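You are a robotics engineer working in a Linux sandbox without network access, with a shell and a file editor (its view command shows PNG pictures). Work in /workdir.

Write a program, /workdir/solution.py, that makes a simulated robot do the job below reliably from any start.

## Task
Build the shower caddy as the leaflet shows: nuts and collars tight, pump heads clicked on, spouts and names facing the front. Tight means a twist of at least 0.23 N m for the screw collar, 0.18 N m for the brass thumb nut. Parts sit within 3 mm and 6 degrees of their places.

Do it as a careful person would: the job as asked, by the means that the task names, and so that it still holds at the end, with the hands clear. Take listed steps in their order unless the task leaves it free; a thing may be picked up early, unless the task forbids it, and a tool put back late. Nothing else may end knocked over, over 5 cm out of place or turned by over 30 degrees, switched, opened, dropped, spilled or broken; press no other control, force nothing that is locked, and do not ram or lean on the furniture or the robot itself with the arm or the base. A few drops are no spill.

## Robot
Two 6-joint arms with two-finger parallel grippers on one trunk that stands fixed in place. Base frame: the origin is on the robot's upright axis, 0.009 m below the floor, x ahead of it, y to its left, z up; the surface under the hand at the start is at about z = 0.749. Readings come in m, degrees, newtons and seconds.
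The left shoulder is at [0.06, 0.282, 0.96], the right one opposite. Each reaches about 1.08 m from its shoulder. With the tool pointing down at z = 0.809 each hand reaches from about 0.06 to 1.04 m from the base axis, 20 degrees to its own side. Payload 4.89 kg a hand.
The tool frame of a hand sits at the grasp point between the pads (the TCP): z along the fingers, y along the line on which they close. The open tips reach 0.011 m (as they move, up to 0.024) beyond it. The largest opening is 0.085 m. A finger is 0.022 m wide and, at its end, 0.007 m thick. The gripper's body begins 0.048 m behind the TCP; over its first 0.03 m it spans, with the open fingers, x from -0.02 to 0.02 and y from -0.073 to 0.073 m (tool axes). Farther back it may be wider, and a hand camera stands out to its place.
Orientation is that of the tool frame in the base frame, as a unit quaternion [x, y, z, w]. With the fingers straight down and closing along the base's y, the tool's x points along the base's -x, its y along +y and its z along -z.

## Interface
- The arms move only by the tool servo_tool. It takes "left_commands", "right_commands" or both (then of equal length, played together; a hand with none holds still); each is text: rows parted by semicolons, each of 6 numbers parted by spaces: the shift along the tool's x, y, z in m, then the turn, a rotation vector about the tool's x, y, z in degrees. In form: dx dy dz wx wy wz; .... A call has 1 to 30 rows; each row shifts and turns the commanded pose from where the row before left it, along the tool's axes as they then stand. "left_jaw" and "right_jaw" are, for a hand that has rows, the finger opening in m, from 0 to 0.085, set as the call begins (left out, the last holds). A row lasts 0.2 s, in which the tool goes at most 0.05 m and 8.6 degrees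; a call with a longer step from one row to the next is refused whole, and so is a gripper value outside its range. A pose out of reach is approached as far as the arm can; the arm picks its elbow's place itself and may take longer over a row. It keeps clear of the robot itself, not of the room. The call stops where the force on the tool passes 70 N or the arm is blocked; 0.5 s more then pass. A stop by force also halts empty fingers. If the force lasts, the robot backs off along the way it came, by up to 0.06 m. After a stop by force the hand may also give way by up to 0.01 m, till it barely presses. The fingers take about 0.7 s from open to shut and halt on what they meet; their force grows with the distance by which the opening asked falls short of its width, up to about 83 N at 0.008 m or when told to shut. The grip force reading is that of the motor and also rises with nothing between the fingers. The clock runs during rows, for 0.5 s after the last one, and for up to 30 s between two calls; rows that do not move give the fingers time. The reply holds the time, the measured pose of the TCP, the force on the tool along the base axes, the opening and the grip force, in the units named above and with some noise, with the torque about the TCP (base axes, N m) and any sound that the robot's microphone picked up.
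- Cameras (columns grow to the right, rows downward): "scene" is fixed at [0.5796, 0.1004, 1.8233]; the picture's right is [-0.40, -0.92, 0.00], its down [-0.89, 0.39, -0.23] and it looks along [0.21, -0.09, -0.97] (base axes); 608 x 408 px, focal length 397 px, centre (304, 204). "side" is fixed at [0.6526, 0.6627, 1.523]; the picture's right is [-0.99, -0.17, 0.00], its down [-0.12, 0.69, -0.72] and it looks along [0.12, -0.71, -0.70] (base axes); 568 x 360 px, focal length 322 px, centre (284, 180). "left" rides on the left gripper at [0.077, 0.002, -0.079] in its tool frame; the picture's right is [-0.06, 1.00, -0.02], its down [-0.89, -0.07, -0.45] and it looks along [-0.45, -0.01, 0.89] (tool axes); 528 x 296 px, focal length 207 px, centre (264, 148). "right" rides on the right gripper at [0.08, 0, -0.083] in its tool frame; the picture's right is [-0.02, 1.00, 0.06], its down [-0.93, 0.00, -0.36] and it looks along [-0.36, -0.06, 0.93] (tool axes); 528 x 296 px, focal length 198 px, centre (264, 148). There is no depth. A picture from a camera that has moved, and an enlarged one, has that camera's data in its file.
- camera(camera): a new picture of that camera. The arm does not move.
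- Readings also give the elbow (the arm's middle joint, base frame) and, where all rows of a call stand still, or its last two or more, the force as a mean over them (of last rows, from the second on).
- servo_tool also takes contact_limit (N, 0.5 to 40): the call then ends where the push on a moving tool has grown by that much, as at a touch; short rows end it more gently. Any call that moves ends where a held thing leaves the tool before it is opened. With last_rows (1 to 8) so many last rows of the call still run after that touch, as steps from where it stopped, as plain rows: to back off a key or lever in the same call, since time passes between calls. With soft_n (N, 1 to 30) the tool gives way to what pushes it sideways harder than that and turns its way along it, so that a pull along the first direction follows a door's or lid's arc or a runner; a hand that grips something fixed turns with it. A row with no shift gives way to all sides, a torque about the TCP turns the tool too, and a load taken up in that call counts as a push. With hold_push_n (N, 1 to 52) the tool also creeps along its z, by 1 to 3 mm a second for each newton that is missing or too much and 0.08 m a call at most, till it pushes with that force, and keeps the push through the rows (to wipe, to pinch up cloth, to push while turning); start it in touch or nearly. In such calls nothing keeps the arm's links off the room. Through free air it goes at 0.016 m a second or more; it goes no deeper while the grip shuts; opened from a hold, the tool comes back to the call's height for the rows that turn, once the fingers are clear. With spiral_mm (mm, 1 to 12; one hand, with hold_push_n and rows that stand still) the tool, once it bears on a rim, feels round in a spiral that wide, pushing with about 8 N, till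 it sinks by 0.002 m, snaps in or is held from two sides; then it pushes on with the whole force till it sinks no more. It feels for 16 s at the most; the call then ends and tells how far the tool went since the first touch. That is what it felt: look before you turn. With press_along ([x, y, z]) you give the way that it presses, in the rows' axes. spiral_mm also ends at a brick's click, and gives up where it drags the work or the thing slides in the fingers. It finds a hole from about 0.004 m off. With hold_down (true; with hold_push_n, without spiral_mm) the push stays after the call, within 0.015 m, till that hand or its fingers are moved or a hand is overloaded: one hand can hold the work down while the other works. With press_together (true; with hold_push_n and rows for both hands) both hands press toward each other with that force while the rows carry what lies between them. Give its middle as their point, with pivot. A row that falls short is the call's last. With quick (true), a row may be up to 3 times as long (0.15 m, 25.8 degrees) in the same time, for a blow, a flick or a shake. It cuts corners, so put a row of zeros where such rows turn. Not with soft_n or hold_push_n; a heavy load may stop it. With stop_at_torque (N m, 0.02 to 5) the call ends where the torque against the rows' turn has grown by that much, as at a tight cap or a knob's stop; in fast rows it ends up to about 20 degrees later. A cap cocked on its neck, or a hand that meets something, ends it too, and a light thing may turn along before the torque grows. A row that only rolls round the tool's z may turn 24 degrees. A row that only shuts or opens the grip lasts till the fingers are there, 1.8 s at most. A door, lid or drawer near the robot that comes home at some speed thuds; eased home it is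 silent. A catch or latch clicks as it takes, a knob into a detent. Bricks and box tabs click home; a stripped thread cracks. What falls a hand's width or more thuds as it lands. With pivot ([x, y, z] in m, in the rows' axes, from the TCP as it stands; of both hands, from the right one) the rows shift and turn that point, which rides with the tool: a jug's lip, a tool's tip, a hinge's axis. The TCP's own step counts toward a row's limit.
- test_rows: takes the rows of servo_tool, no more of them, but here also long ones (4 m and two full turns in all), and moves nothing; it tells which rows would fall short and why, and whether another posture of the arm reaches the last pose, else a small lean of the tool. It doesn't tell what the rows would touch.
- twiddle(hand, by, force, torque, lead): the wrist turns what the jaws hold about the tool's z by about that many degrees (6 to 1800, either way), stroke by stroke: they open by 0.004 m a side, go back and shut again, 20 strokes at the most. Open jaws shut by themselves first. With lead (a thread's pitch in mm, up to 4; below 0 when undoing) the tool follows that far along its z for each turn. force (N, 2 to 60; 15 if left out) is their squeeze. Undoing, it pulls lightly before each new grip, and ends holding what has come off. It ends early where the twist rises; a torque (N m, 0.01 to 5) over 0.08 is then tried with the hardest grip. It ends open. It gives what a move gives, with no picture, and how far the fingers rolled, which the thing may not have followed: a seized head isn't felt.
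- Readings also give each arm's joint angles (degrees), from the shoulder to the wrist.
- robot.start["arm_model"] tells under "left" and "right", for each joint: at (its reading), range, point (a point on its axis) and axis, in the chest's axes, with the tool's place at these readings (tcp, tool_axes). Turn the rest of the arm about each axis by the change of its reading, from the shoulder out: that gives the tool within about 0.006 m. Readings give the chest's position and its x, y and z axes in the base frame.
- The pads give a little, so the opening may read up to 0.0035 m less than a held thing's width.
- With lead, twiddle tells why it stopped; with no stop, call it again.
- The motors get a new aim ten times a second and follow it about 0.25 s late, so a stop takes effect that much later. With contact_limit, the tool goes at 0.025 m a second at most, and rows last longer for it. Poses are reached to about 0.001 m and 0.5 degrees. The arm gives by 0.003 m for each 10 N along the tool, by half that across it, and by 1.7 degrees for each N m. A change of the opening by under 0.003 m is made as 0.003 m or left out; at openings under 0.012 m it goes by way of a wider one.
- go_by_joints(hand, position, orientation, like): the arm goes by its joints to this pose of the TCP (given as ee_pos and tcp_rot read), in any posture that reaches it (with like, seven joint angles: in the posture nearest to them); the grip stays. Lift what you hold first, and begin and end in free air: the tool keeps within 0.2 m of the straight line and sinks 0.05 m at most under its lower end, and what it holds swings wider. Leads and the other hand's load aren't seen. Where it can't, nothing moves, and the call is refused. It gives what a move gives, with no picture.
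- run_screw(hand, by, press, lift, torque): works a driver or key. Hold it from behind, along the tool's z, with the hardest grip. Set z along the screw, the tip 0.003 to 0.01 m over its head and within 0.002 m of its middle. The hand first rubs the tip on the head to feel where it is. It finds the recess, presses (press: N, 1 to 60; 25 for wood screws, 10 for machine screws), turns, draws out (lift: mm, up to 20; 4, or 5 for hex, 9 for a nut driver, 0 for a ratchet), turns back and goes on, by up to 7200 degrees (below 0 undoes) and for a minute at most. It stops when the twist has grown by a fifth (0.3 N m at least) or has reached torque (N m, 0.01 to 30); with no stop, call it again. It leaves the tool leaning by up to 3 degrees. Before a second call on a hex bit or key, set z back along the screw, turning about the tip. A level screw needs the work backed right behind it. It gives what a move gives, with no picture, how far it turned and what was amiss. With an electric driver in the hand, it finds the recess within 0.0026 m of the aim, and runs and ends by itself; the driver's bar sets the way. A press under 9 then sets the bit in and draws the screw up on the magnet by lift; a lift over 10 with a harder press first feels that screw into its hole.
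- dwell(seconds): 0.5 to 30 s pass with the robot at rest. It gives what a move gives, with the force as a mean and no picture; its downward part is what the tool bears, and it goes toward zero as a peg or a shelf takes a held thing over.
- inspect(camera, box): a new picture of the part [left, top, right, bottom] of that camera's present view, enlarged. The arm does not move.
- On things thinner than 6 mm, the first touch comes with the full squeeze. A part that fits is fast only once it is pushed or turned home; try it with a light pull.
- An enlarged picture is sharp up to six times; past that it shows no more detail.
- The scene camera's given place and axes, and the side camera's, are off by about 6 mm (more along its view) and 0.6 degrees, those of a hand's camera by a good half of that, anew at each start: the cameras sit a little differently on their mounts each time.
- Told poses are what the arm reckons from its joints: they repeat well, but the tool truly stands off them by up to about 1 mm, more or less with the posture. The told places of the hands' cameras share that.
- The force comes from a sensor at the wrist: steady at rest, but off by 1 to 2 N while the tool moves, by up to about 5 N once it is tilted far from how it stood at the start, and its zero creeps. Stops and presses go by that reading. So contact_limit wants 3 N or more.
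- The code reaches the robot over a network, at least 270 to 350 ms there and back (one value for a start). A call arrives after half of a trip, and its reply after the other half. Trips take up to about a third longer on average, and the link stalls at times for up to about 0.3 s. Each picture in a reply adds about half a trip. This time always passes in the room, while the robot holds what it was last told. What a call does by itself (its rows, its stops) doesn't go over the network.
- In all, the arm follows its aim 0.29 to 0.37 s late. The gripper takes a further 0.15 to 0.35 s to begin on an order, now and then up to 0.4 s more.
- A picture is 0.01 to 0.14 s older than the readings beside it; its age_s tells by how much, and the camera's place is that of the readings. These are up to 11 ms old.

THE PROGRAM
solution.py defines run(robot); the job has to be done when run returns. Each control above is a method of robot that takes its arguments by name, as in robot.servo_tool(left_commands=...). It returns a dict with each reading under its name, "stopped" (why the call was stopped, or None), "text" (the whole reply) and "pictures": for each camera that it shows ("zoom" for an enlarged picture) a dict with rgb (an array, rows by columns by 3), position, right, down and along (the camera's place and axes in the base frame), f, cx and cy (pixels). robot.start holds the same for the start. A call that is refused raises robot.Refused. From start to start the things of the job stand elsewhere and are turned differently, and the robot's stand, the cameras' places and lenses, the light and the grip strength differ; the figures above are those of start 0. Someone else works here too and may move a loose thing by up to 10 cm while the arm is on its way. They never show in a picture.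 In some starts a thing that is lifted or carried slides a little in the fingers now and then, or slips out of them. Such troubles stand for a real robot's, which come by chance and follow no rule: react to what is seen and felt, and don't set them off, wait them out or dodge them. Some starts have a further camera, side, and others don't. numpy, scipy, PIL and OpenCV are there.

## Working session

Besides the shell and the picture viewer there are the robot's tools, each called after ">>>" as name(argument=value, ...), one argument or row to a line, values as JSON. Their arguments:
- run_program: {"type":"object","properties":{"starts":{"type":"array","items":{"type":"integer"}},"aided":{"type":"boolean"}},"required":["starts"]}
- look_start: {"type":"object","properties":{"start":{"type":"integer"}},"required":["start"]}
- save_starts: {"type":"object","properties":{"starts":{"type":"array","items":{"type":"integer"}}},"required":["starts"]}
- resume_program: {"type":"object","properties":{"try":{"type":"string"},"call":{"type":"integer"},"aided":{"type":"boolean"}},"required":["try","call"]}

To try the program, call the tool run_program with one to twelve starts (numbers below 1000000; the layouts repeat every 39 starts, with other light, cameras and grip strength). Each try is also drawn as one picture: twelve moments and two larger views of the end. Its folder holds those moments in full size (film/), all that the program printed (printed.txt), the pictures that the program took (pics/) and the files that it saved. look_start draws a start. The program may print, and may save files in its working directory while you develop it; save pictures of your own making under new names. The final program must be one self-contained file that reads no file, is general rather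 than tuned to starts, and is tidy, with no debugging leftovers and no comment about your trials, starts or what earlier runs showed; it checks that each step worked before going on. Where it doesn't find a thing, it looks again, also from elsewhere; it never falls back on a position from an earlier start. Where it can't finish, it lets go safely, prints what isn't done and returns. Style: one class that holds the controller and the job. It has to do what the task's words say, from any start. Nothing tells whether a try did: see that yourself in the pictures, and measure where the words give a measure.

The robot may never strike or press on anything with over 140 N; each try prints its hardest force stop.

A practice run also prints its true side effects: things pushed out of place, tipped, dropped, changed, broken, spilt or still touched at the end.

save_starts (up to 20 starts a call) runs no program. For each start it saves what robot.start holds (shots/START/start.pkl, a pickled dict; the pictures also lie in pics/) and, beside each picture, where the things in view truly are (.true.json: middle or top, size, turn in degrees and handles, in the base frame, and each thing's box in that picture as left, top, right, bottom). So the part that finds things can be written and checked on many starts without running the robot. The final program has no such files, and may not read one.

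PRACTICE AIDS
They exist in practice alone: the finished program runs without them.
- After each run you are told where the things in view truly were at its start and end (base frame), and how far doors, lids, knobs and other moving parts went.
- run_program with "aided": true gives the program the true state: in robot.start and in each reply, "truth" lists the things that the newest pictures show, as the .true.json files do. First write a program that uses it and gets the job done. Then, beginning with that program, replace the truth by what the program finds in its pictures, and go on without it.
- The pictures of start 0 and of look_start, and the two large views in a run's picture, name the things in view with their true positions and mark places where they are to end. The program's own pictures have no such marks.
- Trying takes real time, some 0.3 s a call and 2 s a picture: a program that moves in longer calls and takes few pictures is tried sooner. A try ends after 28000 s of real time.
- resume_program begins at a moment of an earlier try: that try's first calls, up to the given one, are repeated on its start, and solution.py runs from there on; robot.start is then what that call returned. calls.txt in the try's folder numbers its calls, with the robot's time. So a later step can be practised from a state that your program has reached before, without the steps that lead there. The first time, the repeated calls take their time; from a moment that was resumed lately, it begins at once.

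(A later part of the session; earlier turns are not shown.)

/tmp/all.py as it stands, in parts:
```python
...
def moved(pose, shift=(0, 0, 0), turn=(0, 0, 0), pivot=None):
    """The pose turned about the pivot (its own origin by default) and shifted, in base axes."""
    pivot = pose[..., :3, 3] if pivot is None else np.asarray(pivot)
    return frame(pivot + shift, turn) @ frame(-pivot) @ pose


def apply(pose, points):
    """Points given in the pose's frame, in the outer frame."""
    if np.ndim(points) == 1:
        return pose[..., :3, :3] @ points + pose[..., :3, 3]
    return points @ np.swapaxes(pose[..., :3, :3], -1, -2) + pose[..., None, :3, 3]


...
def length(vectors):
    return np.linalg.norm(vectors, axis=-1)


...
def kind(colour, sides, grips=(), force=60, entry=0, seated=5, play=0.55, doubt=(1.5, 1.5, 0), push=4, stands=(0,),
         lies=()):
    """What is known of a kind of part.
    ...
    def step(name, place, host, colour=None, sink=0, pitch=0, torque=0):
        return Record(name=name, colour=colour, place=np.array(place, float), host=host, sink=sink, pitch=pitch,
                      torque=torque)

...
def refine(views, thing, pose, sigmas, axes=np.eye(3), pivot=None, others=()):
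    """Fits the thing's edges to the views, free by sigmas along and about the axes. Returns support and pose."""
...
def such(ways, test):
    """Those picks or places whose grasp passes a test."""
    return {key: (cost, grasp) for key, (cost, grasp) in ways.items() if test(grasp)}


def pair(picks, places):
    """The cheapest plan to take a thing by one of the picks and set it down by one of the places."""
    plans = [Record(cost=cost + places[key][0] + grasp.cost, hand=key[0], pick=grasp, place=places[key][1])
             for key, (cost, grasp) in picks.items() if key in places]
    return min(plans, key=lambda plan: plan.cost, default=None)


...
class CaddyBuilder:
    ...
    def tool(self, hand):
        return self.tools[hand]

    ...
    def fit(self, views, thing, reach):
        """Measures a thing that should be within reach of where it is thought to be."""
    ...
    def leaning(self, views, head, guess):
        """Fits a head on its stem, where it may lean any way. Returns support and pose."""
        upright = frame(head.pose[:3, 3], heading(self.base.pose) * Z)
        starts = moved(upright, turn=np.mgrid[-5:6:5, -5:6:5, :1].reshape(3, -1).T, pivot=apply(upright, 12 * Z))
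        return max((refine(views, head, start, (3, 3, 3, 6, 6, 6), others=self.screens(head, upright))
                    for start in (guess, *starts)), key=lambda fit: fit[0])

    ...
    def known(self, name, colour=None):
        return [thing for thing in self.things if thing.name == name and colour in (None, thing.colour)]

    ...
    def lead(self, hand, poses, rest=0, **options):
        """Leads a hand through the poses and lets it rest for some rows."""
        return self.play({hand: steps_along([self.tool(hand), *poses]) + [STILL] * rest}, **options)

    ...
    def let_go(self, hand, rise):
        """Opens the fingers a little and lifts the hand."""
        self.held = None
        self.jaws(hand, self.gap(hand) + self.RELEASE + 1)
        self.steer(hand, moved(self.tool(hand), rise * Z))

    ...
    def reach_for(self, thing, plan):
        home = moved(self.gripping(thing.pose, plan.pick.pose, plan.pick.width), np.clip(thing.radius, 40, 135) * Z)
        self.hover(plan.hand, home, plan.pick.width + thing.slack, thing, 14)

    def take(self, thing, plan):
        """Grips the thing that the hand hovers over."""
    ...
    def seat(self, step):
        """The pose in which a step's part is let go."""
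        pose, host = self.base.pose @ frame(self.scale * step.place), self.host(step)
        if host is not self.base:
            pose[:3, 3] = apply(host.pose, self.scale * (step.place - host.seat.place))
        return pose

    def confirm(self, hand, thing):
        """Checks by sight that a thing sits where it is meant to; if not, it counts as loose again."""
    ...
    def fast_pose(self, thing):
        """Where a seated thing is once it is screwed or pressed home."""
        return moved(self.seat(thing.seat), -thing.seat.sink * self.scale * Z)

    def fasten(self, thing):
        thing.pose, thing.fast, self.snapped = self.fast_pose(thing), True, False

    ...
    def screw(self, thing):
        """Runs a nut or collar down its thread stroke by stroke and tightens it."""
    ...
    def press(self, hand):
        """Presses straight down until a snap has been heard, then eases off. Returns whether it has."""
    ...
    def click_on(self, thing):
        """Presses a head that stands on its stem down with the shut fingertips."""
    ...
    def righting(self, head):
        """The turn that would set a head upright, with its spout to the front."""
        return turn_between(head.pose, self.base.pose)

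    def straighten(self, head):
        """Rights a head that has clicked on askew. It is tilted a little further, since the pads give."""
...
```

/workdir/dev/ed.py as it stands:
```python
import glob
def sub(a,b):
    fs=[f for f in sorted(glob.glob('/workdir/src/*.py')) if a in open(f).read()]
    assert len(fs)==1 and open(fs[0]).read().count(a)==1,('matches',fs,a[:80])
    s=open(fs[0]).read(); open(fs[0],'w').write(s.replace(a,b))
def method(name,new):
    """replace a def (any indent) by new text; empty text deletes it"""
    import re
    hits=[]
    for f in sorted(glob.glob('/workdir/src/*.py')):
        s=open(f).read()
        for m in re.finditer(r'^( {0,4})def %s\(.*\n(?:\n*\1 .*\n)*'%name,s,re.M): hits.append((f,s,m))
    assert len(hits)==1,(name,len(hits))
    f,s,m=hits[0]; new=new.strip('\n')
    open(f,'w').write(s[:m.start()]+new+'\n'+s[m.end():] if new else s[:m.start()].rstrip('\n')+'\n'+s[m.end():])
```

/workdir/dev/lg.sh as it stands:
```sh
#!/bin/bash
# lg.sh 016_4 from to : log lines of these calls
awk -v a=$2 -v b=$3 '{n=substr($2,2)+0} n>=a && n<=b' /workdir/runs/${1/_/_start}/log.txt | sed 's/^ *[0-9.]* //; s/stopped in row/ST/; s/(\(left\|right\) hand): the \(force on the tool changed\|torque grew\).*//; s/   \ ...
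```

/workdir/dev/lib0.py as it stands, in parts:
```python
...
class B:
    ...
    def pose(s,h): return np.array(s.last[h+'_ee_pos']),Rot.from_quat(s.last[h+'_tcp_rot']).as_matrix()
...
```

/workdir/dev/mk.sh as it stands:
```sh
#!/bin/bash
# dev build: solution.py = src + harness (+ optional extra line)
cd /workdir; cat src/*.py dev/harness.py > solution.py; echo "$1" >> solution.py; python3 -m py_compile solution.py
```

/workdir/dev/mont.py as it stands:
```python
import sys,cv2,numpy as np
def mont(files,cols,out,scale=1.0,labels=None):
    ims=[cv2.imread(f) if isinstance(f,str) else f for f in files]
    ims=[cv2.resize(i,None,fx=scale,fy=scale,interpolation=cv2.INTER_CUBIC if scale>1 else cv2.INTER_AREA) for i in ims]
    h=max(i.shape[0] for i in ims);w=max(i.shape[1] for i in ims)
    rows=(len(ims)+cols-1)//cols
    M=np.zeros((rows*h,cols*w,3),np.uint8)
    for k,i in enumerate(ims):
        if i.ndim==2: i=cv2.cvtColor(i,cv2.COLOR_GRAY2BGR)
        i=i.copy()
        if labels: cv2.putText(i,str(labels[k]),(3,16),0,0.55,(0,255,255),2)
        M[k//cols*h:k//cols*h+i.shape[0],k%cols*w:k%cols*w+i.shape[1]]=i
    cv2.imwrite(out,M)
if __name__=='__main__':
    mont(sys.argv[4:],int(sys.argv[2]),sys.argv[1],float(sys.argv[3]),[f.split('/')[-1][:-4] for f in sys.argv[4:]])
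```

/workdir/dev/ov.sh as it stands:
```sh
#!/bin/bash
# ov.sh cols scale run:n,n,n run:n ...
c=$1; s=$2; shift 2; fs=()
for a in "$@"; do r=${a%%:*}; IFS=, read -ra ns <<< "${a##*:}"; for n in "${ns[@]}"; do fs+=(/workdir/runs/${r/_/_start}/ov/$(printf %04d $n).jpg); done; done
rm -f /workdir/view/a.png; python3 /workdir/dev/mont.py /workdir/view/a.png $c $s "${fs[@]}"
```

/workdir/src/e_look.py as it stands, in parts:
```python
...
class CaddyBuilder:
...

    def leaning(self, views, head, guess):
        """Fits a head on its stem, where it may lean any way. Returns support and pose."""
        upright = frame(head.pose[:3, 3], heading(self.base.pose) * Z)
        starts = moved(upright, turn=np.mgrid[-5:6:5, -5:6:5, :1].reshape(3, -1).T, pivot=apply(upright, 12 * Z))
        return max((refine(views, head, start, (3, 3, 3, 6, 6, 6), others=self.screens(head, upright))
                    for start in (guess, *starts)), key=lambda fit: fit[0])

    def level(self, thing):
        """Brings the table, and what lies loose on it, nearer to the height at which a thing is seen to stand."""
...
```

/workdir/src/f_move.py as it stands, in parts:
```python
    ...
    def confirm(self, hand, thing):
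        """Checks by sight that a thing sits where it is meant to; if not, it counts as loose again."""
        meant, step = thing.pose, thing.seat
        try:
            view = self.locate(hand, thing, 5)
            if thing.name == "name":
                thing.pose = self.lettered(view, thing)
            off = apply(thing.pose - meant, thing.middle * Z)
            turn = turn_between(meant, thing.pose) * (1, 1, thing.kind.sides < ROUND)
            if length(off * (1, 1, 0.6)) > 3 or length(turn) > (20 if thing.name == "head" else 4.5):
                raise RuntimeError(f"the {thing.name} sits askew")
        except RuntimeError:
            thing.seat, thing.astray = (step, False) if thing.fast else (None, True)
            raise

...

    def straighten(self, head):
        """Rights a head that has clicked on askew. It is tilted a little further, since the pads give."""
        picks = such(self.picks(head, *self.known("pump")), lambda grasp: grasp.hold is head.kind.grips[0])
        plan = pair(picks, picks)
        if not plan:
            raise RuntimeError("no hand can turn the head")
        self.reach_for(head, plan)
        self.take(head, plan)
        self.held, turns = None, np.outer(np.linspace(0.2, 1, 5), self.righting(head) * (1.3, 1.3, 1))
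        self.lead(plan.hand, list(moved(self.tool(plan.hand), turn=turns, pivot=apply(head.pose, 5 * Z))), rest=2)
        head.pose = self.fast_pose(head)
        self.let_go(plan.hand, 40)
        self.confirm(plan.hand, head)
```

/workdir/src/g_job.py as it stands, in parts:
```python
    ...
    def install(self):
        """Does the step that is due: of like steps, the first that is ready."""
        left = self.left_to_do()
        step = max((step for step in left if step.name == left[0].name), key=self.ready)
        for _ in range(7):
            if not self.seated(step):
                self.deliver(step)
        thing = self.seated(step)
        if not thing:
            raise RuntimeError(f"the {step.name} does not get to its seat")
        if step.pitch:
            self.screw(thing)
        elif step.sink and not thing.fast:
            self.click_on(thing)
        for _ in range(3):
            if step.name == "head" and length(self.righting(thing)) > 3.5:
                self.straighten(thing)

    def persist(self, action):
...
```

>>> run_program(
  starts=[255,256,257,258,259,260,261,262],
)

```text
start 255: the program ran to its end; ended at 1638 s after 783 calls; force stops 0; side effects: none; picture: runs/067_start255/film.png
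truly, at the start (base frame, m): caddy base middle [1.005, 0.1, 0.792], turned 92.0 degrees; green caddy bottle middle [0.654, 0.506, 0.789], turned 180.0 degrees; dip tube pump middle [0.923, -0.13, 0.806], turned 120.0 degrees; green name plate middle [0.858, -0.323, 0.75], turned -81.0 degrees; orange caddy bottle middle [0.84, 0.517, 0.789], turned 69.0 degrees; dip tube pump middle [0.938, -0.179, 0.806], turned -74.0 degrees; orange name plate middle [0.835, -0.171, 0.75], turned 99.0 degrees; pink caddy bottle middle [0.958, 0.448, 0.789], turned 57.0 degrees; dip tube pump middle [0.951, -0.228, 0.806], turned 172.0 degrees; pink name plate middle [0.846, -0.247, 0.75], turned 99.0 degrees; lock plate middle [0.808, 0.004, 0.746], turned 91.0 degrees; white drip tray middle [0.704, 0.111, 0.74], turned 90.0 degrees; screw collar middle [0.868, 0.341, 0.739], turned -112.0 degrees; pump head middle [0.777, 0.239, 0.741], turned -90.0 degrees; screw collar middle [0.779, 0.362, 0.739], turned -111.0 degrees; pump head middle [0.923, 0.397, 0.741], turned -147.0 degrees
truly, at the end (base frame, m): caddy base middle [0.702, 0.199, 0.792], turned -91.0 degrees; green caddy bottle middle [0.728, 0.264, 0.795], turned 178.0 degrees; dip tube pump middle [0.728, 0.264, 0.821], turned 174.0 degrees; green name plate middle [0.648, 0.265, 0.751], turned -90.0 degrees; orange caddy bottle middle [0.727, 0.2, 0.795], turned 89.0 degrees; dip tube pump middle [0.727, 0.2, 0.821], turned -18.0 degrees; orange name plate middle [0.648, 0.2, 0.751], turned -91.0 degrees; pink caddy bottle middle [0.727, 0.135, 0.795], turned 89.0 degrees; pink name plate middle [0.647, 0.135, 0.751], turned -91.0 degrees; lock plate middle [0.728, 0.198, 0.833], turned 89.0 degrees; white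 drip tray middle [0.678, 0.2, 0.746], turned 89.0 degrees; screw collar middle [0.727, 0.2, 0.851], turned 85.0 degrees; pump head middle [0.711, 0.135, 0.885], turned -90.0 degrees; screw collar middle [0.728, 0.264, 0.851], turned -5.0 degrees; pump head middle [0.712, 0.2, 0.886], turned -91.0 degrees; screw collar middle [0.727, 0.135, 0.851], turned -12.0 degrees
Mishap: the tray has slipped out of the fingers
Mishap: stopped in row 11 (right hand): the held thing left the tool; the commanded pose is now the measured one
The caddy is built.

start 256: the program ran to its end; ended at 1576 s after 735 calls; force stops 0; side effects: none; picture: runs/067_start256/film.png
truly, at the start (base frame, m): caddy base middle [0.904, -0.027, 0.808], turned -85.0 degrees; green caddy bottle middle [0.847, 0.265, 0.804], turned -4.0 degrees; dip tube pump middle [0.875, -0.252, 0.823], turned 88.0 degrees; green name plate middle [0.763, -0.348, 0.761], turned 75.0 degrees; orange caddy bottle middle [1.006, 0.228, 0.804], turned -12.0 degrees; dip tube pump middle [0.885, -0.309, 0.823], turned -134.0 degrees; orange name plate middle [0.719, -0.514, 0.761], turned 75.0 degrees; pink caddy bottle middle [0.74, 0.387, 0.804], turned 130.0 degrees; dip tube pump middle [0.895, -0.365, 0.823], turned 140.0 degrees; pink name plate middle [0.741, -0.431, 0.761], turned 75.0 degrees; lock plate middle [0.751, -0.095, 0.755], turned -84.0 degrees; white drip tray middle [0.652, -0.1, 0.75], turned -84.0 degrees; screw collar middle [0.894, 0.318, 0.748], turned -104.0 degrees; pump head middle [0.628, 0.075, 0.75], turned -126.0 degrees; screw collar middle [0.871, 0.158, 0.748], turned -49.0 degrees; pump head middle [0.783, 0.318, 0.75], turned -119.0 degrees
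truly, at the end (base frame, m): caddy base middle [0.867, -0.041, 0.808], turned -78.0 degrees; green caddy bottle middle [0.88, 0.036, 0.811], turned 12.0 degrees; dip tube pump middle [0.879, 0.037, 0.84], turned 147.0 degrees; green name plate middle [0.793, 0.016, 0.762], turned -77.0 degrees; orange caddy bottle middle [0.895, -0.036, 0.811], turned 12.0 degrees; dip tube pump middle [0.895, -0.035, 0.84], turned -119.0 degrees; orange name plate middle [0.808, -0.054, 0.762], turned -78.0 degrees; pink caddy bottle middle [0.911, -0.106, 0.811], turned 103.0 degrees; dip tube pump middle [0.911, -0.106, 0.84], turned 151.0 degrees; pink name plate middle [0.823, -0.124, 0.762], turned -78.0 degrees; lock plate middle [0.896, -0.036, 0.853], turned -77.0 degrees; white drip tray middle [0.842, -0.046, 0.757], turned -78.0 degrees; screw collar middle [0.88, 0.036, 0.873], turned -54.0 degrees; pump head middle [0.895, -0.11, 0.912], turned -78.0 degrees; screw collar middle [0.911, -0.106, 0.873], turned 46.0 degrees; pump head middle [0.863, 0.033, 0.912], turned -76.0 degrees
Mishap: the head was not gripped: it is not between the fingers
The caddy is built.

start 257: the program ran to its end; ended at 2043 s after 868 calls; force stops 0; side effects: none; picture: runs/067_start257/film.png
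truly, at the start (base frame, m): caddy base middle [0.968, -0.118, 0.81], turned -82.0 degrees; green caddy bottle middle [1.02, 0.426, 0.806], turned -66.0 degrees; dip tube pump middle [0.938, -0.338, 0.825], turned 168.0 degrees; green name plate middle [0.789, -0.29, 0.762], turned -89.0 degrees; orange caddy bottle middle [0.936, 0.301, 0.806], turned -139.0 degrees; dip tube pump middle [0.913, -0.391, 0.825], turned 1.0 degrees; orange name plate middle [0.793, -0.466, 0.762], turned -89.0 degrees; pink caddy bottle middle [0.969, 0.107, 0.806], turned 155.0 degrees; dip tube pump middle [0.888, -0.443, 0.825], turned -57.0 degrees; pink name plate middle [0.791, -0.378, 0.762], turned 91.0 degrees; lock plate middle [0.802, -0.088, 0.755], turned -91.0 degrees; white drip tray middle [0.728, -0.055, 0.75], turned -85.0 degrees; screw collar middle [0.85, 0.112, 0.748], turned -90.0 degrees; pump head middle [0.761, 0.134, 0.751], turned -98.0 degrees; screw collar middle [0.873, 0.166, 0.748], turned -103.0 degrees; pump head middle [0.759, 0.196, 0.751], turned -140.0 degrees
truly, at the end (base frame, m): caddy base middle [0.927, -0.12, 0.81], turned -89.0 degrees; green caddy bottle middle [0.957, -0.045, 0.813], turned -90.0 degrees; dip tube pump middle [0.956, -0.044, 0.842], turned -163.0 degrees; green name plate middle [0.864, -0.046, 0.763], turned -89.0 degrees; orange caddy bottle middle [0.957, -0.12, 0.813], turned 180.0 degrees; dip tube pump middle [0.957, -0.119, 0.842], turned 28.0 degrees; orange name plate middle [0.866, -0.121, 0.763], turned -89.0 degrees; pink caddy bottle middle [0.958, -0.194, 0.813], turned 89.0 degrees; dip tube pump middle [0.958, -0.194, 0.842], turned -36.0 degrees; pink name plate middle [0.866, -0.195, 0.763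], turned -90.0 degrees; lock plate middle [0.958, -0.119, 0.856], turned 91.0 degrees; white drip tray middle [0.902, -0.12, 0.757], turned -89.0 degrees; screw collar middle [0.957, -0.12, 0.877], turned 96.0 degrees; pump head middle [0.94, -0.119, 0.916], turned -90.0 degrees; screw collar middle [0.957, -0.045, 0.877], turned 77.0 degrees; pump head middle [0.941, -0.194, 0.916], turned -90.0 degrees
Mishap: the plate has slipped out of the fingers
Mishap: the plate does not go in
Mishap: the name has slipped out of the fingers
The caddy is built.

start 258: the program ran to its end; ended at 1550 s after 686 calls; force stops 0; side effects: none; picture: runs/067_start258/film.png
truly, at the start (base frame, m): caddy base middle [0.903, -0.026, 0.81], turned -79.0 degrees; green caddy bottle middle [0.665, 0.467, 0.806], turned -71.0 degrees; dip tube pump middle [0.873, -0.251, 0.825], turned 129.0 degrees; green name plate middle [0.788, -0.308, 0.764], turned 95.0 degrees; orange caddy bottle middle [0.832, 0.409, 0.806], turned -53.0 degrees; dip tube pump middle [0.906, -0.296, 0.825], turned 14.0 degrees; orange name plate middle [0.794, -0.393, 0.764], turned 95.0 degrees; pink caddy bottle middle [0.928, 0.279, 0.806], turned -17.0 degrees; dip tube pump middle [0.94, -0.341, 0.825], turned -6.0 degrees; pink name plate middle [0.782, -0.233, 0.764], turned 94.0 degrees; lock plate middle [0.763, 0.04, 0.758], turned 113.0 degrees; white drip tray middle [0.686, 0.027, 0.753], turned -87.0 degrees; screw collar middle [0.764, 0.228, 0.751], turned 151.0 degrees; pump head middle [0.665, 0.187, 0.754], turned -74.0 degrees; screw collar middle [0.862, 0.308, 0.751], turned 17.0 degrees; pump head middle [0.678, 0.249, 0.754], turned 60.0 degrees
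truly, at the end (base frame, m): caddy base middle [0.903, -0.028, 0.81], turned -79.0 degrees; green caddy bottle middle [0.917, 0.048, 0.813], turned -79.0 degrees; dip tube pump middle [0.917, 0.049, 0.841], turned -180.0 degrees; green name plate middle [0.832, 0.031, 0.765], turned -79.0 degrees; orange caddy bottle middle [0.931, -0.023, 0.813], turned -79.0 degrees; dip tube pump middle [0.931, -0.022, 0.841], turned 54.0 degrees; orange name plate middle [0.845, -0.039, 0.765], turned -79.0 degrees; pink caddy bottle middle [0.944, -0.092, 0.813], turned -79.0 degrees; dip tube pump middle [0.944, -0.092, 0.841], turned 32.0 degrees; pink name plate middle [0.859, -0.109, 0.765], turned -79.0 degrees; lock plate middle [0.931, -0.023, 0.855], turned 101.0 degrees; white drip tray middle [0.878, -0.032, 0.76], turned -79.0 degrees; screw collar middle [0.944, -0.092, 0.875], turned 10.0 degrees; pump head middle [0.928, -0.095, 0.913], turned -78.0 degrees; screw collar middle [0.931, -0.023, 0.875], turned -147.0 degrees; pump head middle [0.915, -0.025, 0.913], turned -79.0 degrees
The caddy is built.

start 259: the program ran to its end; ended at 1364 s after 635 calls; force stops 0; side effects: none; picture: runs/067_start259/film.png
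truly, at the start (base frame, m): caddy base middle [0.957, 0.161, 0.792], turned -92.0 degrees; green caddy bottle middle [0.864, 0.542, 0.789], turned 40.0 degrees; dip tube pump middle [0.926, -0.162, 0.806], turned -120.0 degrees; green name plate middle [0.799, -0.166, 0.751], turned -84.0 degrees; orange caddy bottle middle [0.879, 0.367, 0.789], turned -38.0 degrees; dip tube pump middle [0.911, -0.211, 0.806], turned -29.0 degrees; orange name plate middle [0.807, -0.242, 0.751], turned 95.0 degrees; pink caddy bottle middle [0.965, 0.348, 0.789], turned -171.0 degrees; dip tube pump middle [0.897, -0.26, 0.806], turned -39.0 degrees; pink name plate middle [0.815, -0.319, 0.751], turned -84.0 degrees; lock plate middle [0.81, 0.027, 0.748], turned 94.0 degrees; white drip tray middle [0.7, 0.106, 0.74], turned -84.0 degrees; screw collar middle [0.822, 0.247, 0.739], turned -97.0 degrees; pump head middle [0.753, 0.307, 0.741], turned -89.0 degrees; screw collar middle [0.741, -0.249, 0.739], turned -121.0 degrees; pump head middle [0.651, 0.37, 0.741], turned -92.0 degrees
truly, at the end (base frame, m): caddy base middle [0.692, 0.141, 0.792], turned -85.0 degrees; green caddy bottle middle [0.711, 0.208, 0.796], turned 4.0 degrees; dip tube pump middle [0.711, 0.208, 0.821], turned -73.0 degrees; green name plate middle [0.632, 0.201, 0.752], turned -85.0 degrees; orange caddy bottle middle [0.717, 0.143, 0.796], turned 5.0 degrees; dip tube pump middle [0.717, 0.143, 0.821], turned -9.0 degrees; orange name plate middle [0.638, 0.136, 0.752], turned -86.0 degrees; pink caddy bottle middle [0.724, 0.079, 0.796], turned -175.0 degrees; dip tube pump middle [0.724, 0.078, 0.821], turned -15.0 degrees; pink name plate middle [0.644, 0.071, 0.752], turned -85.0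 degrees; lock plate middle [0.718, 0.143, 0.833], turned 96.0 degrees; white drip tray middle [0.669, 0.139, 0.747], turned -85.0 degrees; screw collar middle [0.717, 0.143, 0.851], turned -61.0 degrees; pump head middle [0.709, 0.077, 0.886], turned -84.0 degrees; screw collar middle [0.724, 0.079, 0.851], turned -83.0 degrees; pump head middle [0.702, 0.141, 0.886], turned -84.0 degrees
The caddy is built.

start 260: the program ran to its end; ended at 2056 s after 901 calls; force stops 0; side effects: none; picture: runs/067_start260/film.png
truly, at the start (base frame, m): caddy base middle [0.841, -0.042, 0.812], turned -97.0 degrees; green caddy bottle middle [0.774, 0.447, 0.808], turned 105.0 degrees; dip tube pump middle [0.835, -0.256, 0.827], turned 97.0 degrees; green name plate middle [0.718, -0.258, 0.766], turned -94.0 degrees; orange caddy bottle middle [1.021, 0.404, 0.808], turned -143.0 degrees; dip tube pump middle [0.852, -0.309, 0.827], turned 26.0 degrees; orange name plate middle [0.712, -0.341, 0.766], turned 86.0 degrees; pink caddy bottle middle [0.878, 0.157, 0.808], turned 0.0 degrees; dip tube pump middle [0.869, -0.362, 0.827], turned -25.0 degrees; pink name plate middle [0.706, -0.425, 0.766], turned -94.0 degrees; lock plate middle [0.713, -0.002, 0.762], turned -99.0 degrees; white drip tray middle [0.632, -0.103, 0.755], turned -89.0 degrees; screw collar middle [0.617, -0.335, 0.754], turned -68.0 degrees; pump head middle [0.725, 0.186, 0.756], turned 7.0 degrees; screw collar middle [0.875, 0.312, 0.754], turned -58.0 degrees; pump head middle [0.732, 0.264, 0.756], turned -106.0 degrees
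truly, at the end (base frame, m): caddy base middle [0.876, -0.028, 0.812], turned -96.0 degrees; green caddy bottle middle [0.912, 0.038, 0.815], turned 84.0 degrees; dip tube pump middle [0.911, 0.038, 0.843], turned 131.0 degrees; green name plate middle [0.718, -0.258, 0.766], turned -94.0 degrees; orange caddy bottle middle [0.903, -0.032, 0.815], turned 173.0 degrees; dip tube pump middle [0.903, -0.031, 0.843], turned 76.0 degrees; orange name plate middle [0.712, -0.341, 0.766], turned 86.0 degrees; pink caddy bottle middle [0.896, -0.101, 0.815], turned -6.0 degrees; dip tube pump middle [0.896, -0.101, 0.843], turned -12.0 degrees; pink name plate middle [0.706, -0.425, 0.766], turned -94.0 degrees; lock plate middle [0.905, -0.031, 0.856], turned -96.0 degrees; white drip tray middle [0.851, -0.026, 0.762], turned -96.0 degrees; screw collar middle [0.896, -0.101, 0.876], turned 65.0 degrees; pump head middle [0.726, 0.186, 0.756], turned 2.0 degrees; screw collar middle [0.912, 0.038, 0.876], turned 33.0 degrees; pump head middle [0.897, -0.046, 0.916], turned -25.0 degrees
Mishap: the nut does not get tight
Mishap: the head sits askew
Mishap: the pump is not where it should be
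Mishap: the pump is not where it should be
Mishap: the pump is not where it should be
Mishap: the pump is not where it should be
Mishap: the pump is not where it should be
Not done: head, head, green name, orange name, pink name

start 261: the program ran to its end; ended at 1779 s after 844 calls; force stops 0; side effects: none; picture: runs/067_start261/film.png
truly, at the start (base frame, m): caddy base middle [0.875, -0.116, 0.808], turned -88.0 degrees; green caddy bottle middle [0.915, 0.107, 0.805], turned -123.0 degrees; dip tube pump middle [0.986, -0.346, 0.824], turned -116.0 degrees; green name plate middle [0.698, -0.49, 0.761], turned 79.0 degrees; orange caddy bottle middle [0.994, 0.115, 0.805], turned -161.0 degrees; dip tube pump middle [0.941, -0.383, 0.824], turned -84.0 degrees; orange name plate middle [0.73, -0.317, 0.761], turned 79.0 degrees; pink caddy bottle middle [0.873, 0.208, 0.805], turned -20.0 degrees; dip tube pump middle [0.896, -0.421, 0.824], turned -148.0 degrees; pink name plate middle [0.714, -0.403, 0.761], turned 79.0 degrees; lock plate middle [0.737, -0.057, 0.755], turned -81.0 degrees; white drip tray middle [0.644, -0.202, 0.749], turned 86.0 degrees; screw collar middle [0.669, 0.206, 0.747], turned -74.0 degrees; pump head middle [0.749, 0.298, 0.75], turned 55.0 degrees; screw collar middle [0.633, -0.385, 0.747], turned -103.0 degrees; pump head middle [0.796, 0.104, 0.75], turned 57.0 degrees
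truly, at the end (base frame, m): caddy base middle [0.876, -0.117, 0.808], turned -88.0 degrees; green caddy bottle middle [0.904, -0.042, 0.812], turned -89.0 degrees; dip tube pump middle [0.903, -0.042, 0.841], turned -74.0 degrees; green name plate middle [0.812, -0.045, 0.762], turned -88.0 degrees; orange caddy bottle middle [0.906, -0.116, 0.812], turned -179.0 degrees; dip tube pump middle [0.906, -0.116, 0.841], turned -53.0 degrees; orange name plate middle [0.814, -0.119, 0.762], turned -88.0 degrees; pink caddy bottle middle [0.907, -0.19, 0.812], turned -88.0 degrees; dip tube pump middle [0.907, -0.19, 0.841], turned -115.0 degrees; pink name plate middle [0.816, -0.193, 0.762], turned -88.0 degrees; lock plate middle [0.907, -0.117, 0.855], turned -88.0 degrees; white drip tray middle [0.849, -0.117, 0.756], turned 91.0 degrees; screw collar middle [0.904, -0.042, 0.876], turned 145.0 degrees; pump head middle [0.889, -0.116, 0.915], turned -89.0 degrees; screw collar middle [0.907, -0.19, 0.876], turned 141.0 degrees; pump head middle [0.89, -0.19, 0.915], turned -88.0 degrees
Mishap: the nut has slipped out of the fingers
Mishap: the nut sits askew
Mishap: the head has slipped out of the fingers
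The caddy is built.

start 262: the program ran to its end; ended at 1330 s after 615 calls; force stops 0; side effects: none; picture: runs/067_start262/film.png
truly, at the start (base frame, m): caddy base middle [0.861, 0.044, 0.806], turned -87.0 degrees; green caddy bottle middle [0.64, 0.492, 0.802], turned 101.0 degrees; dip tube pump middle [0.946, -0.228, 0.822], turned -169.0 degrees; green name plate middle [0.767, -0.383, 0.758], turned 89.0 degrees; orange caddy bottle middle [1.008, 0.398, 0.802], turned -78.0 degrees; dip tube pump middle [0.928, -0.285, 0.822], turned 61.0 degrees; orange name plate middle [0.768, -0.293, 0.758], turned -91.0 degrees; pink caddy bottle middle [0.923, 0.316, 0.802], turned -131.0 degrees; dip tube pump middle [0.909, -0.341, 0.822], turned 6.0 degrees; pink name plate middle [0.769, -0.204, 0.758], turned -91.0 degrees; lock plate middle [0.733, 0.024, 0.752], turned -97.0 degrees; white drip tray middle [0.645, -0.017, 0.746], turned -84.0 degrees; screw collar middle [0.885, 0.243, 0.744], turned -112.0 degrees; pump head middle [0.629, 0.257, 0.746], turned -41.0 degrees; screw collar middle [0.734, 0.307, 0.744], turned -108.0 degrees; pump head middle [0.615, 0.355, 0.746], turned -104.0 degrees
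truly, at the end (base frame, m): caddy base middle [0.861, 0.043, 0.806], turned -87.0 degrees; green caddy bottle middle [0.886, 0.12, 0.81], turned 94.0 degrees; dip tube pump middle [0.887, 0.121, 0.839], turned -131.0 degrees; green name plate middle [0.794, 0.115, 0.759], turned -87.0 degrees; orange caddy bottle middle [0.891, 0.045, 0.81], turned -86.0 degrees; dip tube pump middle [0.891, 0.045, 0.839], turned 81.0 degrees; orange name plate middle [0.799, 0.04, 0.759], turned -87.0 degrees; pink caddy bottle middle [0.895, -0.031, 0.81], turned -87.0 degrees; dip tube pump middle [0.895, -0.03, 0.839], turned 48.0 degrees; pink name plate middle [0.802, -0.035, 0.759], turned -87.0 degrees; lock plate middle [0.89, 0.045, 0.853], turned 93.0 degrees; white drip tray middle [0.835, 0.042, 0.753], turned -87.0 degrees; screw collar middle [0.891, 0.045, 0.874], turned -12.0 degrees; pump head middle [0.877, -0.031, 0.914], turned -88.0 degrees; screw collar middle [0.886, 0.12, 0.874], turned -78.0 degrees; pump head middle [0.873, 0.044, 0.914], turned -86.0 degrees
The caddy is built.
```

```bash
cd /workdir/dev; grep -H "STRAIGHT" ../runs/067_*/log.txt | cut -c1-150; grep -v "   \. " ../runs/067_start260/log.txt | grep -B9 -A22 "head sits askew" | cut -c1-170; grep -B14 "head sits askew" ../runs/067_start260/log.txt | grep "   \. " | cut -c1-190
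```

```text
../runs/067_start258/log.txt:1264.1 #547 STRAIGHTEN [-3.8  0.6  1.1]
../runs/067_start258/log.txt:1294.4 #561 STRAIGHT [ 0.9 -0.6  0. ]
../runs/067_start261/log.txt:1250.5 #584 STRAIGHTEN [ 1.2  3.5 -0.7]
../runs/067_start261/log.txt:1281.3 #598 STRAIGHT [ 0.6 -0.3 -0.3]
../runs/067_start261/log.txt:1478.2 #697 STRAIGHTEN [ 1.7 -4.4 -0.2]
../runs/067_start261/log.txt:1499.6 #710 STRAIGHT [ 0.3  1.2 -0.3]
1355.1 #563 == STEP head None [  0.  28. 162.] real 2118 cpu 78
1355.1 #563 HOVER head dark [746.9 259.5 745.9] h-106.1 t0.0 left tilt -20 closing 168.75 168.75 at [ 0.   0.  12.1] cost 10
1363.9 #567 fit head dark 0.72 [747.5 259.1 745.1] h-106.0 t0.1 moved [ 0.6 -0.4 -0.9] [-0.  -0.   0.1] [567, 565]
1368.8 #569 feel False [-0.3  0.4 -0.2]
1378.4 #574 grip head 0.53 foot [-0.3 -0.3 -0. ] [ 0.3 -0.2  0.7]
1378.4 #574 fit pump light 0.62 [868.3 -41.5 772.7] h-96.9 t0.1 moved [-0.4  1.5  0. ] [-0.  0.  0.] [574, 572]
1382.7 #576 feel True [ 0.8 -0.6  2. ]
1382.7 #576 SEEK True [ 0.8 -0.6  1. ] [-0.  -0.1  0.2]
1407.8 #594 fit head dark 0.13 [865.1 -39.  908.3] h-96.5 t4.1 moved [-3.7  1.9 -2.4] [ 3.5 -2.3  0.4] [592, 594]
1407.8 #594 !!! insert RuntimeError('the head sits askew')
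1439.8 #628 FOLLOW [-0.1  0.9  0. ] [ 0.  -0.  -0.1]
1439.8 #628 LOOK s=1.0068 z=745.7 missing []
1439.8 #628 == STEP head None [  0.  28. 162.] real 2283 cpu 84
1439.8 #628 HOVER head dark [865.1 -39.  908.3] h-96.5 t4.1 right tilt -15 closing 191.25 191.25 at [ 0.   0.  12.1] cost 11
1454.4 #632 fit head dark 0.41 [869.8 -40.6 904.7] h-96.5 t8.4 moved [ 4.4 -2.2 -4. ] [ 4.  -1.6 -0. ] [632, 630]
1459.2 #634 feel False [0.5 0.5 0. ]
1467.5 #639 grip head 0.70 foot [ 0.1 -0.1 -0. ] [-0.1 -0.3 -0.2]
1467.5 #639 !!! fit RuntimeError('the pump is not where it should be')
1467.5 #639 fit pump light 0.15 [868.2 -40.6 772.7] h-97.1 t0.1 moved [0. 0. 0.] [0. 0. 0.] [637]
1470.8 #641 grip head 0.73 foot [ 0.  0. -0.] [ 0.  -0.  -0.1]
1474.1 #643 feel True [ 1.1  1.3 14.2]
1509.1 #679 FOLLOW [24.   6.9  0. ] [ 0.   0.  -3.3]
1550.1 #683 EXAM head [906.4 -53.6 884.3] h-101.4 t171.7 -> None [683, 681]
1563.7 #687 EXAM head [869.7 -40.7 904.7] h-96.5 t8.1 -> None [687, 685]
1563.7 #687 LOOK s=1.0068 z=745.7 missing [('head', 'dark')]
1563.7 #687 == STEP head None [  0.  28. 162.] real 2575 cpu 230
1563.7 #687 HOVER head dark [723.2 203.2 745.7] h6.8 t0.0 right tilt -20 closing 191.25 191.25 at [ 0.   0.  12.1] cost 12
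1578.2 #691 fit head dark 0.86 [723.4 202.8 745.4] h6.6 t0.1 moved [ 0.1 -0.4 -0.3] [ 0.   0.  -0.2] [691, 689]
1582.8 #693 feel False [ 0.6 -0.4  0.2]
1593.0 #698 grip head 0.55 foot [-0.3  0.  -0.1] [-0.2 -0.2 -0.7]
1593.0 #698 !!! fit RuntimeError('the pump is not where it should be')
1593.0 #698 fit pump light 0.02 [892.  -35.3 772.7] h-100.4 t0.1 moved [0. 0. 0.] [0. 0. 0.] [698, 696]
1389.2 #580   . l 3 [862.6 -39.8 926.2] F [-2.9  0.6 31.8] T -0.09 -0.19 0.04 gap 24.2 54 e46 s4
1390.9 #581   . l 3 [862.7 -40.  924.8] F [-4.2  0.7 44.2] T -0.09 -0.26 0.03 gap 24.2 54 e47 s4
1392.3 #582   . l 2 [862.5 -39.7 924.8] F [-3.6  0.8 49.1] T -0.33 -0.35 -0.04 gap 24.2 55 e47 s4
1393.5 #583   . l 1 [862.3 -39.8 924.6] F [-2.6  1.  56.7] T -0.15 -0.2 0.03 gap 24.2 55 e48 s4
1394.8 #584   . l 1 [861.3 -39.8 917.1] F [ 0.5 -5.4 50. ] T -0.33 -0.5 -0.06 gap 23.8 54 e48 s4
1396.4 #585   . l 3 [862.8 -40.6 918.8] F [ 0.5 -2.2 22.3] T -0.23 -0.19 0.0 gap 23.8 54 e46 s4
1397.8 #586   . l 2 [862.8 -40.4 922. ] F [ 0.5 -1.1 13.7] T -0.2 -0.15 -0.02 gap 23.8 55 e45 s4
1399.0 #587   . l 1 [862.8 -40.1 924.1] F [ 0.3 -0.6  9.5] T -0.22 -0.17 -0.04 gap 23.8 55 e45 s4
1400.3 #588   . l 1 [862.5 -40.  925.8] F [ 0.3 -0.8  7.4] T -0.17 -0.13 -0.02 gap 23.8 55 e45 s4
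1401.5 #589   . l 1 [862.2 -39.6 926.9] F [ 0.3 -1.1  5.6] T -0.17 -0.12 -0.01 gap 23.8 54 e45 s4
1403.7 #590   . l 1 left_=0.0328 [862.2 -39.8 926.8] F [-0.1  0.3  0.8] T -0.02 -0.02 0.02 gap 32.8 0 e45 s4
1405.4 #591   . l 3 [862.2 -39.6 964. ] F [-0.3  0.2  0.5] T -0.01 -0.06 0.0 gap 32.8 0 e41 s4
1407.8 #593   . l 4 [879.8  18.2 963.8] F [ 0.3 -0.6  0.9] T 0.08 0.04 0.04 gap 32.8 0 e46 s1
```

```bash
cd /workdir/dev; ./lg.sh 067_260 575 580 170; ./lg.sh 067_260 633 646 170; ./ov.sh 3 0.62 067_260:574,594,632,637,639,683; grep -v "   \. " ../runs/067_start260/log.txt | sed -n '/STEP head/,/STEP head/p' | head -9 | cut -c1-150; grep -B5 "snap" ../runs/067_start260/log.txt | cut -c1-140
```

```text
#575 l 1 [861. -38.9 947.7] F [-0.1 0.3 1.3] T -0.03 -0.01 0.0 gap 24.2 55 e43 s4
#576 l 5 conta=4 [862.4 -39.7 941.4] F [-0.4 0.2 1.7] T 0.0 -0.05 0.02 gap 24.2 55 e43 s4 ST 5 
#576 feel True [0.8 -0.6 2. ]
#576 SEEK True [0.8 -0.6 1. ] [-0. -0.1 0.2]
#577 l 3 [862.1 -39.4 936.5] F [-0.6 0.4 6.8] T 0.0 -0.02 0.0 gap 24.2 55 e44 s4
#578 l 3 [862.2 -39.8 932.1] F [-1.2 0.8 14.5] T -0.03 -0.06 0.01 gap 24.2 55 e44 s4
#579 l 3 [862.2 -39.6 928.8] F [-2. 0.4 22.6] T -0.1 -0.14 0.02 gap 24.2 55 e45 s4
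#580 l 3 [862.6 -39.8 926.2] F [-2.9 0.6 31.8] T -0.09 -0.19 0.04 gap 24.2 54 e46 s4
#633 r 4 [863. -45.5 952.3] F [0.6 0.8 1.2] T -0.1 0.11 -0.07 gap 37.8 0 e56 s12
#634 r 6 conta=6 [863.4 -44.4 932.3] F [0.4 0.4 1.3] T -0.03 0.1 -0.03 gap 37.8 0 e58 s12
#634 feel False [0.5 0.5 0. ]
#635 r 1 right=0.0147 [863.4 -44.6 932.2] F [0.5 0.3 1.3] T -0.11 0.12 -0.04 gap 23.8 54 e58 s12
#636 r 7 [867.8 -100.4 952.3] F [0.8 0.4 -15.7] T 0.0 0.11 -0.03 gap 23.8 54 e54 s9
#638 r 4 [862.9 -41.1 952.8] F [0.5 0. -15.7] T 0.01 0.07 -0.03 gap 23.8 54 e47 s13
#639 grip head 0.70 foot [0.1 -0.1 -0. ] [-0.1 -0.3 -0.2]
#639 !!! fit RuntimeError('the pump is not where it should be')
#639 fit pump light 0.15 [868.2 -40.6 772.7] h-97.1 t0.1 moved [0. 0. 0.] [0. 0. 0.] [637]
#640 r 7 [864.1 -44. 949.8] F [3. 3.7 -10.8] T -0.14 0.14 -0.07 gap 23.8 54 e56 s13
#641 grip head 0.73 foot [0. 0. -0.] [0. -0. -0.1]
#642 r 1 [864.1 -42.7 944.8] F [6.4 8. -3.8] T -0.07 0.03 -0.05 gap 23.8 54 e57 s12
#643 r 7 conta=3 [864.8 -43.3 945.4] F [2.5 2.8 -12.4] T -0.09 0.07 -0.06 gap 23.8 53 e57 s12 ST 3 
#643 feel True [1.1 1.3 14.2]
#644 r 1 right=0.0328 [865. -43.3 945.3] F [1.2 0.2 1.3] T -0.01 0.2 -0.02 gap 32.8 0 e56 s13
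#645 r 3 [863.5 -44.2 983.5] F [0.8 0.4 1.2] T -0.04 0.16 -0.04 gap 32.8 0 e53 s13
#646 r 1 right=0.0418 [863.5 -44.2 983.5] F [0.5 0.4 1.4] T -0.03 0.13 -0.04 gap 41.7 0 e53 s13
1300.0 #534 == STEP head None [-70.  28. 162.] real 2007 cpu 75
1300.0 #534 HOVER head dark [746.9 308.8 746.1] h-84.1 t0.0 left tilt -15 closing 168.75 168.75 at [ 0.   0.  12.1] cost 24
1315.7 #539 fit head dark 0.75 [747.  308.4 746. ] h-84.7 t0.0 moved [ 0.1 -0.2 -0.1] [-0.  -0.  -0.6] [539, 537]
1320.6 #541 feel False [ 0.4  0.3 -0.6]
1329.6 #546 grip head 0.68 foot [ 0.1 -0.  -0. ] [-0.1 -0.2 -0.5]
1329.6 #546 fit pump light 0.61 [877.4  28.7 771.9] h-97.0 t0.0 moved [-0.1  0.4 -0.4] [0. 0. 0.] [546, 544]
1333.8 #548 feel True [-0.3 -0.2  2.5]
1333.8 #548 SEEK True [-0.3 -0.3  1.5] [-0.2 -0.1  0.2]
1355.1 #563 fit head dark 0.68 [877.9  28.1 903. ] h-96.4 t1.8 moved [ 0.3 -0.5 -0.1] [-1.6 -0.9  0.5] [561, 563]
1333.8 #548 SEEK True [-0.3 -0.3  1.5] [-0.2 -0.1  0.2]
1335.4 #549   . l 3 [873.4  29.6 935.2] F [-0.1 -0.3  7. ] T 0.06 -0.04 0.03 gap 23.8 54 e45 s-1
1337.1 #550   . l 3 [873.7  29.9 930.2] F [-0.5  0.2 13.1] T -0.02 0.02 0.0 gap 23.8 54 e46 s-1
1338.7 #551   . l 3 [873.4  29.7 925.5] F [ 0.1  0.1 20.4] T 0.01 -0.06 0.02 gap 23.8 54 e47 s-1
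1340.4 #552   . l 3 [873.6  30.2 921.4] F [-1.5 -0.1 27. ] T -0.03 -0.06 0.02 gap 23.8 54 e47 s-2
1342.0 #553   . l 3 [873.7  29.8 918.5] F [-1.2  1.5 37.5] T -0.05 0.0 0.02 gap 23.8 54 e48 s-1 heard: snap
```

View /workdir/view/a.png

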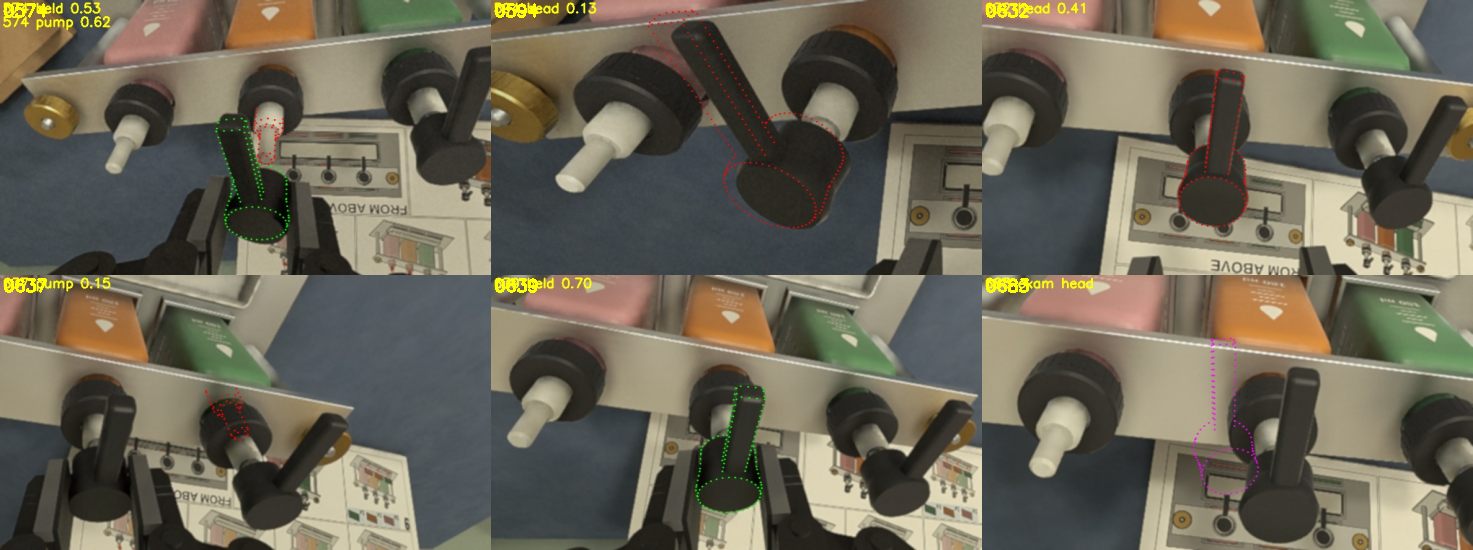

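```bash
cd /workdir/dev; cat > p53.py <<'EOF'
from ed import *
method('leaning','''    def leaning(self, views, head, guess):
        """Fits a head on its stem, where it may be part way down and lean any way. Returns support and pose."""
        turns, screens = np.mgrid[-5:6:5, -5:6:5, :1].reshape(3, -1).T, self.screens(head, head.pose)
        starts = [start for upright in (self.seat(head.seat), self.fast_pose(head))
                  for start in moved(upright, turn=turns, pivot=apply(upright, 12 * Z))]
        return max((refine(views, head, start, (3, 3, 3, 6, 6, 6), others=screens) for start in (guess, *starts)),
                   key=lambda fit: fit[0])
''')
sub('''            if length(off * (1, 1, 0.6)) > 3 or length(turn) > (20 if thing.name == "head" else 4.5):
''','''            most_off, most_turn = ((4, 4, 15), 25) if thing.name == "head" else ((3, 3, 5), 4.5)
            if length(off / most_off) > 1 or length(turn) > most_turn:
''')
method('straighten','''    def straighten(self, head):
        """Rights a head that sits askew on its stem. The hand tilts a little further, since the pads give."""
        picks = such(self.picks(head, *self.known("pump")), lambda grasp: grasp.hold is head.kind.grips[0])
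        plan = pair(picks, picks)
        if not plan:
            raise RuntimeError("no hand can turn the head")
        self.reach_for(head, plan)
        self.take(head, plan)
        self.held, turn, pivot = None, self.righting(head), apply(head.pose, 5 * Z)
        turns = np.outer(np.linspace(0.2, 1, 5), turn * (1.3, 1.3, 1))
        self.lead(plan.hand, list(moved(self.tool(plan.hand), turn=turns, pivot=pivot)), rest=2)
        head.pose = moved(head.pose, turn=turn, pivot=pivot)
        if not head.fast and self.press(plan.hand):
            self.fasten(head)
        self.let_go(plan.hand, 40)
        self.confirm(plan.hand, head)
''')
sub('''        if step.pitch:
            self.screw(thing)
        elif step.sink and not thing.fast:
            self.click_on(thing)
        for _ in range(3):
            if step.name == "head" and length(self.righting(thing)) > 3.5:
                self.straighten(thing)
''','''        if step.pitch:
            self.screw(thing)
        for _ in range(4 if step.name == "head" else 0):
            if length(self.righting(thing)) > 3.5:
                self.straighten(thing)
            elif not thing.fast:
                self.click_on(thing)
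''')
EOF
python3 p53.py; python3 t64.py 050 058 067; ./mk.sh 'def run(robot): c = resumed(robot,"067_260",594); CaddyBuilder.first_look = CaddyBuilder.bring_base = lambda s: None; c.steps = c.steps[:16]; c.confirm("left", c.seated(c.steps[14])); c.build()'
```

```text
66 [1.09 2.04 3.73 5.3 ] [-0.95  0.34 -0.05] [1.17 1.58 0.53] off [0.71 1.17 3.34] time 1.878787878787879 views [ 0  0 66]
050_212 [508, 510] [-3.  -0.  -1.1] [ 0.1  0.3 -0.5] 1.9
050_214 [604, 606] [-2.6 -2.7 -0.2] [ 0.4  0.4 -4. ] 2.2
058_234 [531, 533] [-5.1  5.2  1.5] [-0.8  0.3  0.4] 2.0
058_267 [575, 577] [-2.6  5.3 -0.5] [ 0.  -0.1 -0.1] 1.7
058_267 [597, 599] [-1.7  6.5 -0. ] [ 0.6 -0.7 -0.4] 1.7
067_258 [545, 547] [-1.3 -3.6  1.1] [-0.8  0.2 -0.3] 2.0
067_260 [592, 594] [-2.7 -4.8 -0.2] [ 0.4  0.7 -5.4] 1.6
067_261 [582, 584] [-3.4  1.3 -0.7] [-0.  -0.2 -0. ] 1.9
067_261 [695, 697] [ 4.4  1.5 -0.2] [ 0.8  0.3 -0.3] 1.9
```

>>> resume_program(
  try="067_start260",
  call=594,
)

```text
start 260: the program ran to its end; ended at 1561 s after 81 calls; force stops 0; side effects: none; picture: runs/068_start260/film.png
truly, at the start (base frame, m): caddy base middle [0.841, -0.042, 0.812], turned -97.0 degrees; green caddy bottle middle [0.774, 0.447, 0.808], turned 105.0 degrees; dip tube pump middle [0.835, -0.256, 0.827], turned 97.0 degrees; green name plate middle [0.718, -0.258, 0.766], turned -94.0 degrees; orange caddy bottle middle [1.021, 0.404, 0.808], turned -143.0 degrees; dip tube pump middle [0.852, -0.309, 0.827], turned 26.0 degrees; orange name plate middle [0.712, -0.341, 0.766], turned 86.0 degrees; pink caddy bottle middle [0.878, 0.157, 0.808], turned 0.0 degrees; dip tube pump middle [0.869, -0.362, 0.827], turned -25.0 degrees; pink name plate middle [0.706,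 -0.425, 0.766], turned -94.0 degrees; lock plate middle [0.713, -0.002, 0.762], turned -99.0 degrees; white drip tray middle [0.632, -0.103, 0.755], turned -89.0 degrees; screw collar middle [0.617, -0.335, 0.754], turned -68.0 degrees; pump head middle [0.725, 0.186, 0.756], turned 7.0 degrees; screw collar middle [0.875, 0.312, 0.754], turned -58.0 degrees; pump head middle [0.732, 0.264, 0.756], turned -106.0 degrees
truly, at the end (base frame, m): caddy base middle [0.841, -0.038, 0.812], turned -97.0 degrees; green caddy bottle middle [0.878, 0.028, 0.815], turned 82.0 degrees; dip tube pump middle [0.877, 0.028, 0.843], turned 129.0 degrees; green name plate middle [0.718, -0.258, 0.766], turned -94.0 degrees; orange caddy bottle middle [0.869, -0.042, 0.815], turned 173.0 degrees; dip tube pump middle [0.868, -0.041, 0.843], turned 61.0 degrees; orange name plate middle [0.712, -0.341, 0.766], turned 86.0 degrees; pink caddy bottle middle [0.86, -0.112, 0.815], turned -7.0 degrees; dip tube pump middle [0.859, -0.112, 0.843], turned -14.0 degrees; pink name plate middle [0.706, -0.425, 0.766], turned -94.0 degrees; lock plate middle [0.87, -0.042, 0.856], turned -97.0 degrees; white drip tray middle [0.816, -0.035, 0.762], turned -97.0 degrees; screw collar middle [0.86, -0.112, 0.876], turned 65.0 degrees; pump head middle [0.844, -0.11, 0.914], turned -97.0 degrees; screw collar middle [0.878, 0.028, 0.876], turned 31.0 degrees; pump head middle [0.852, -0.039, 0.914], turned -97.0 degrees
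The caddy is built.
```

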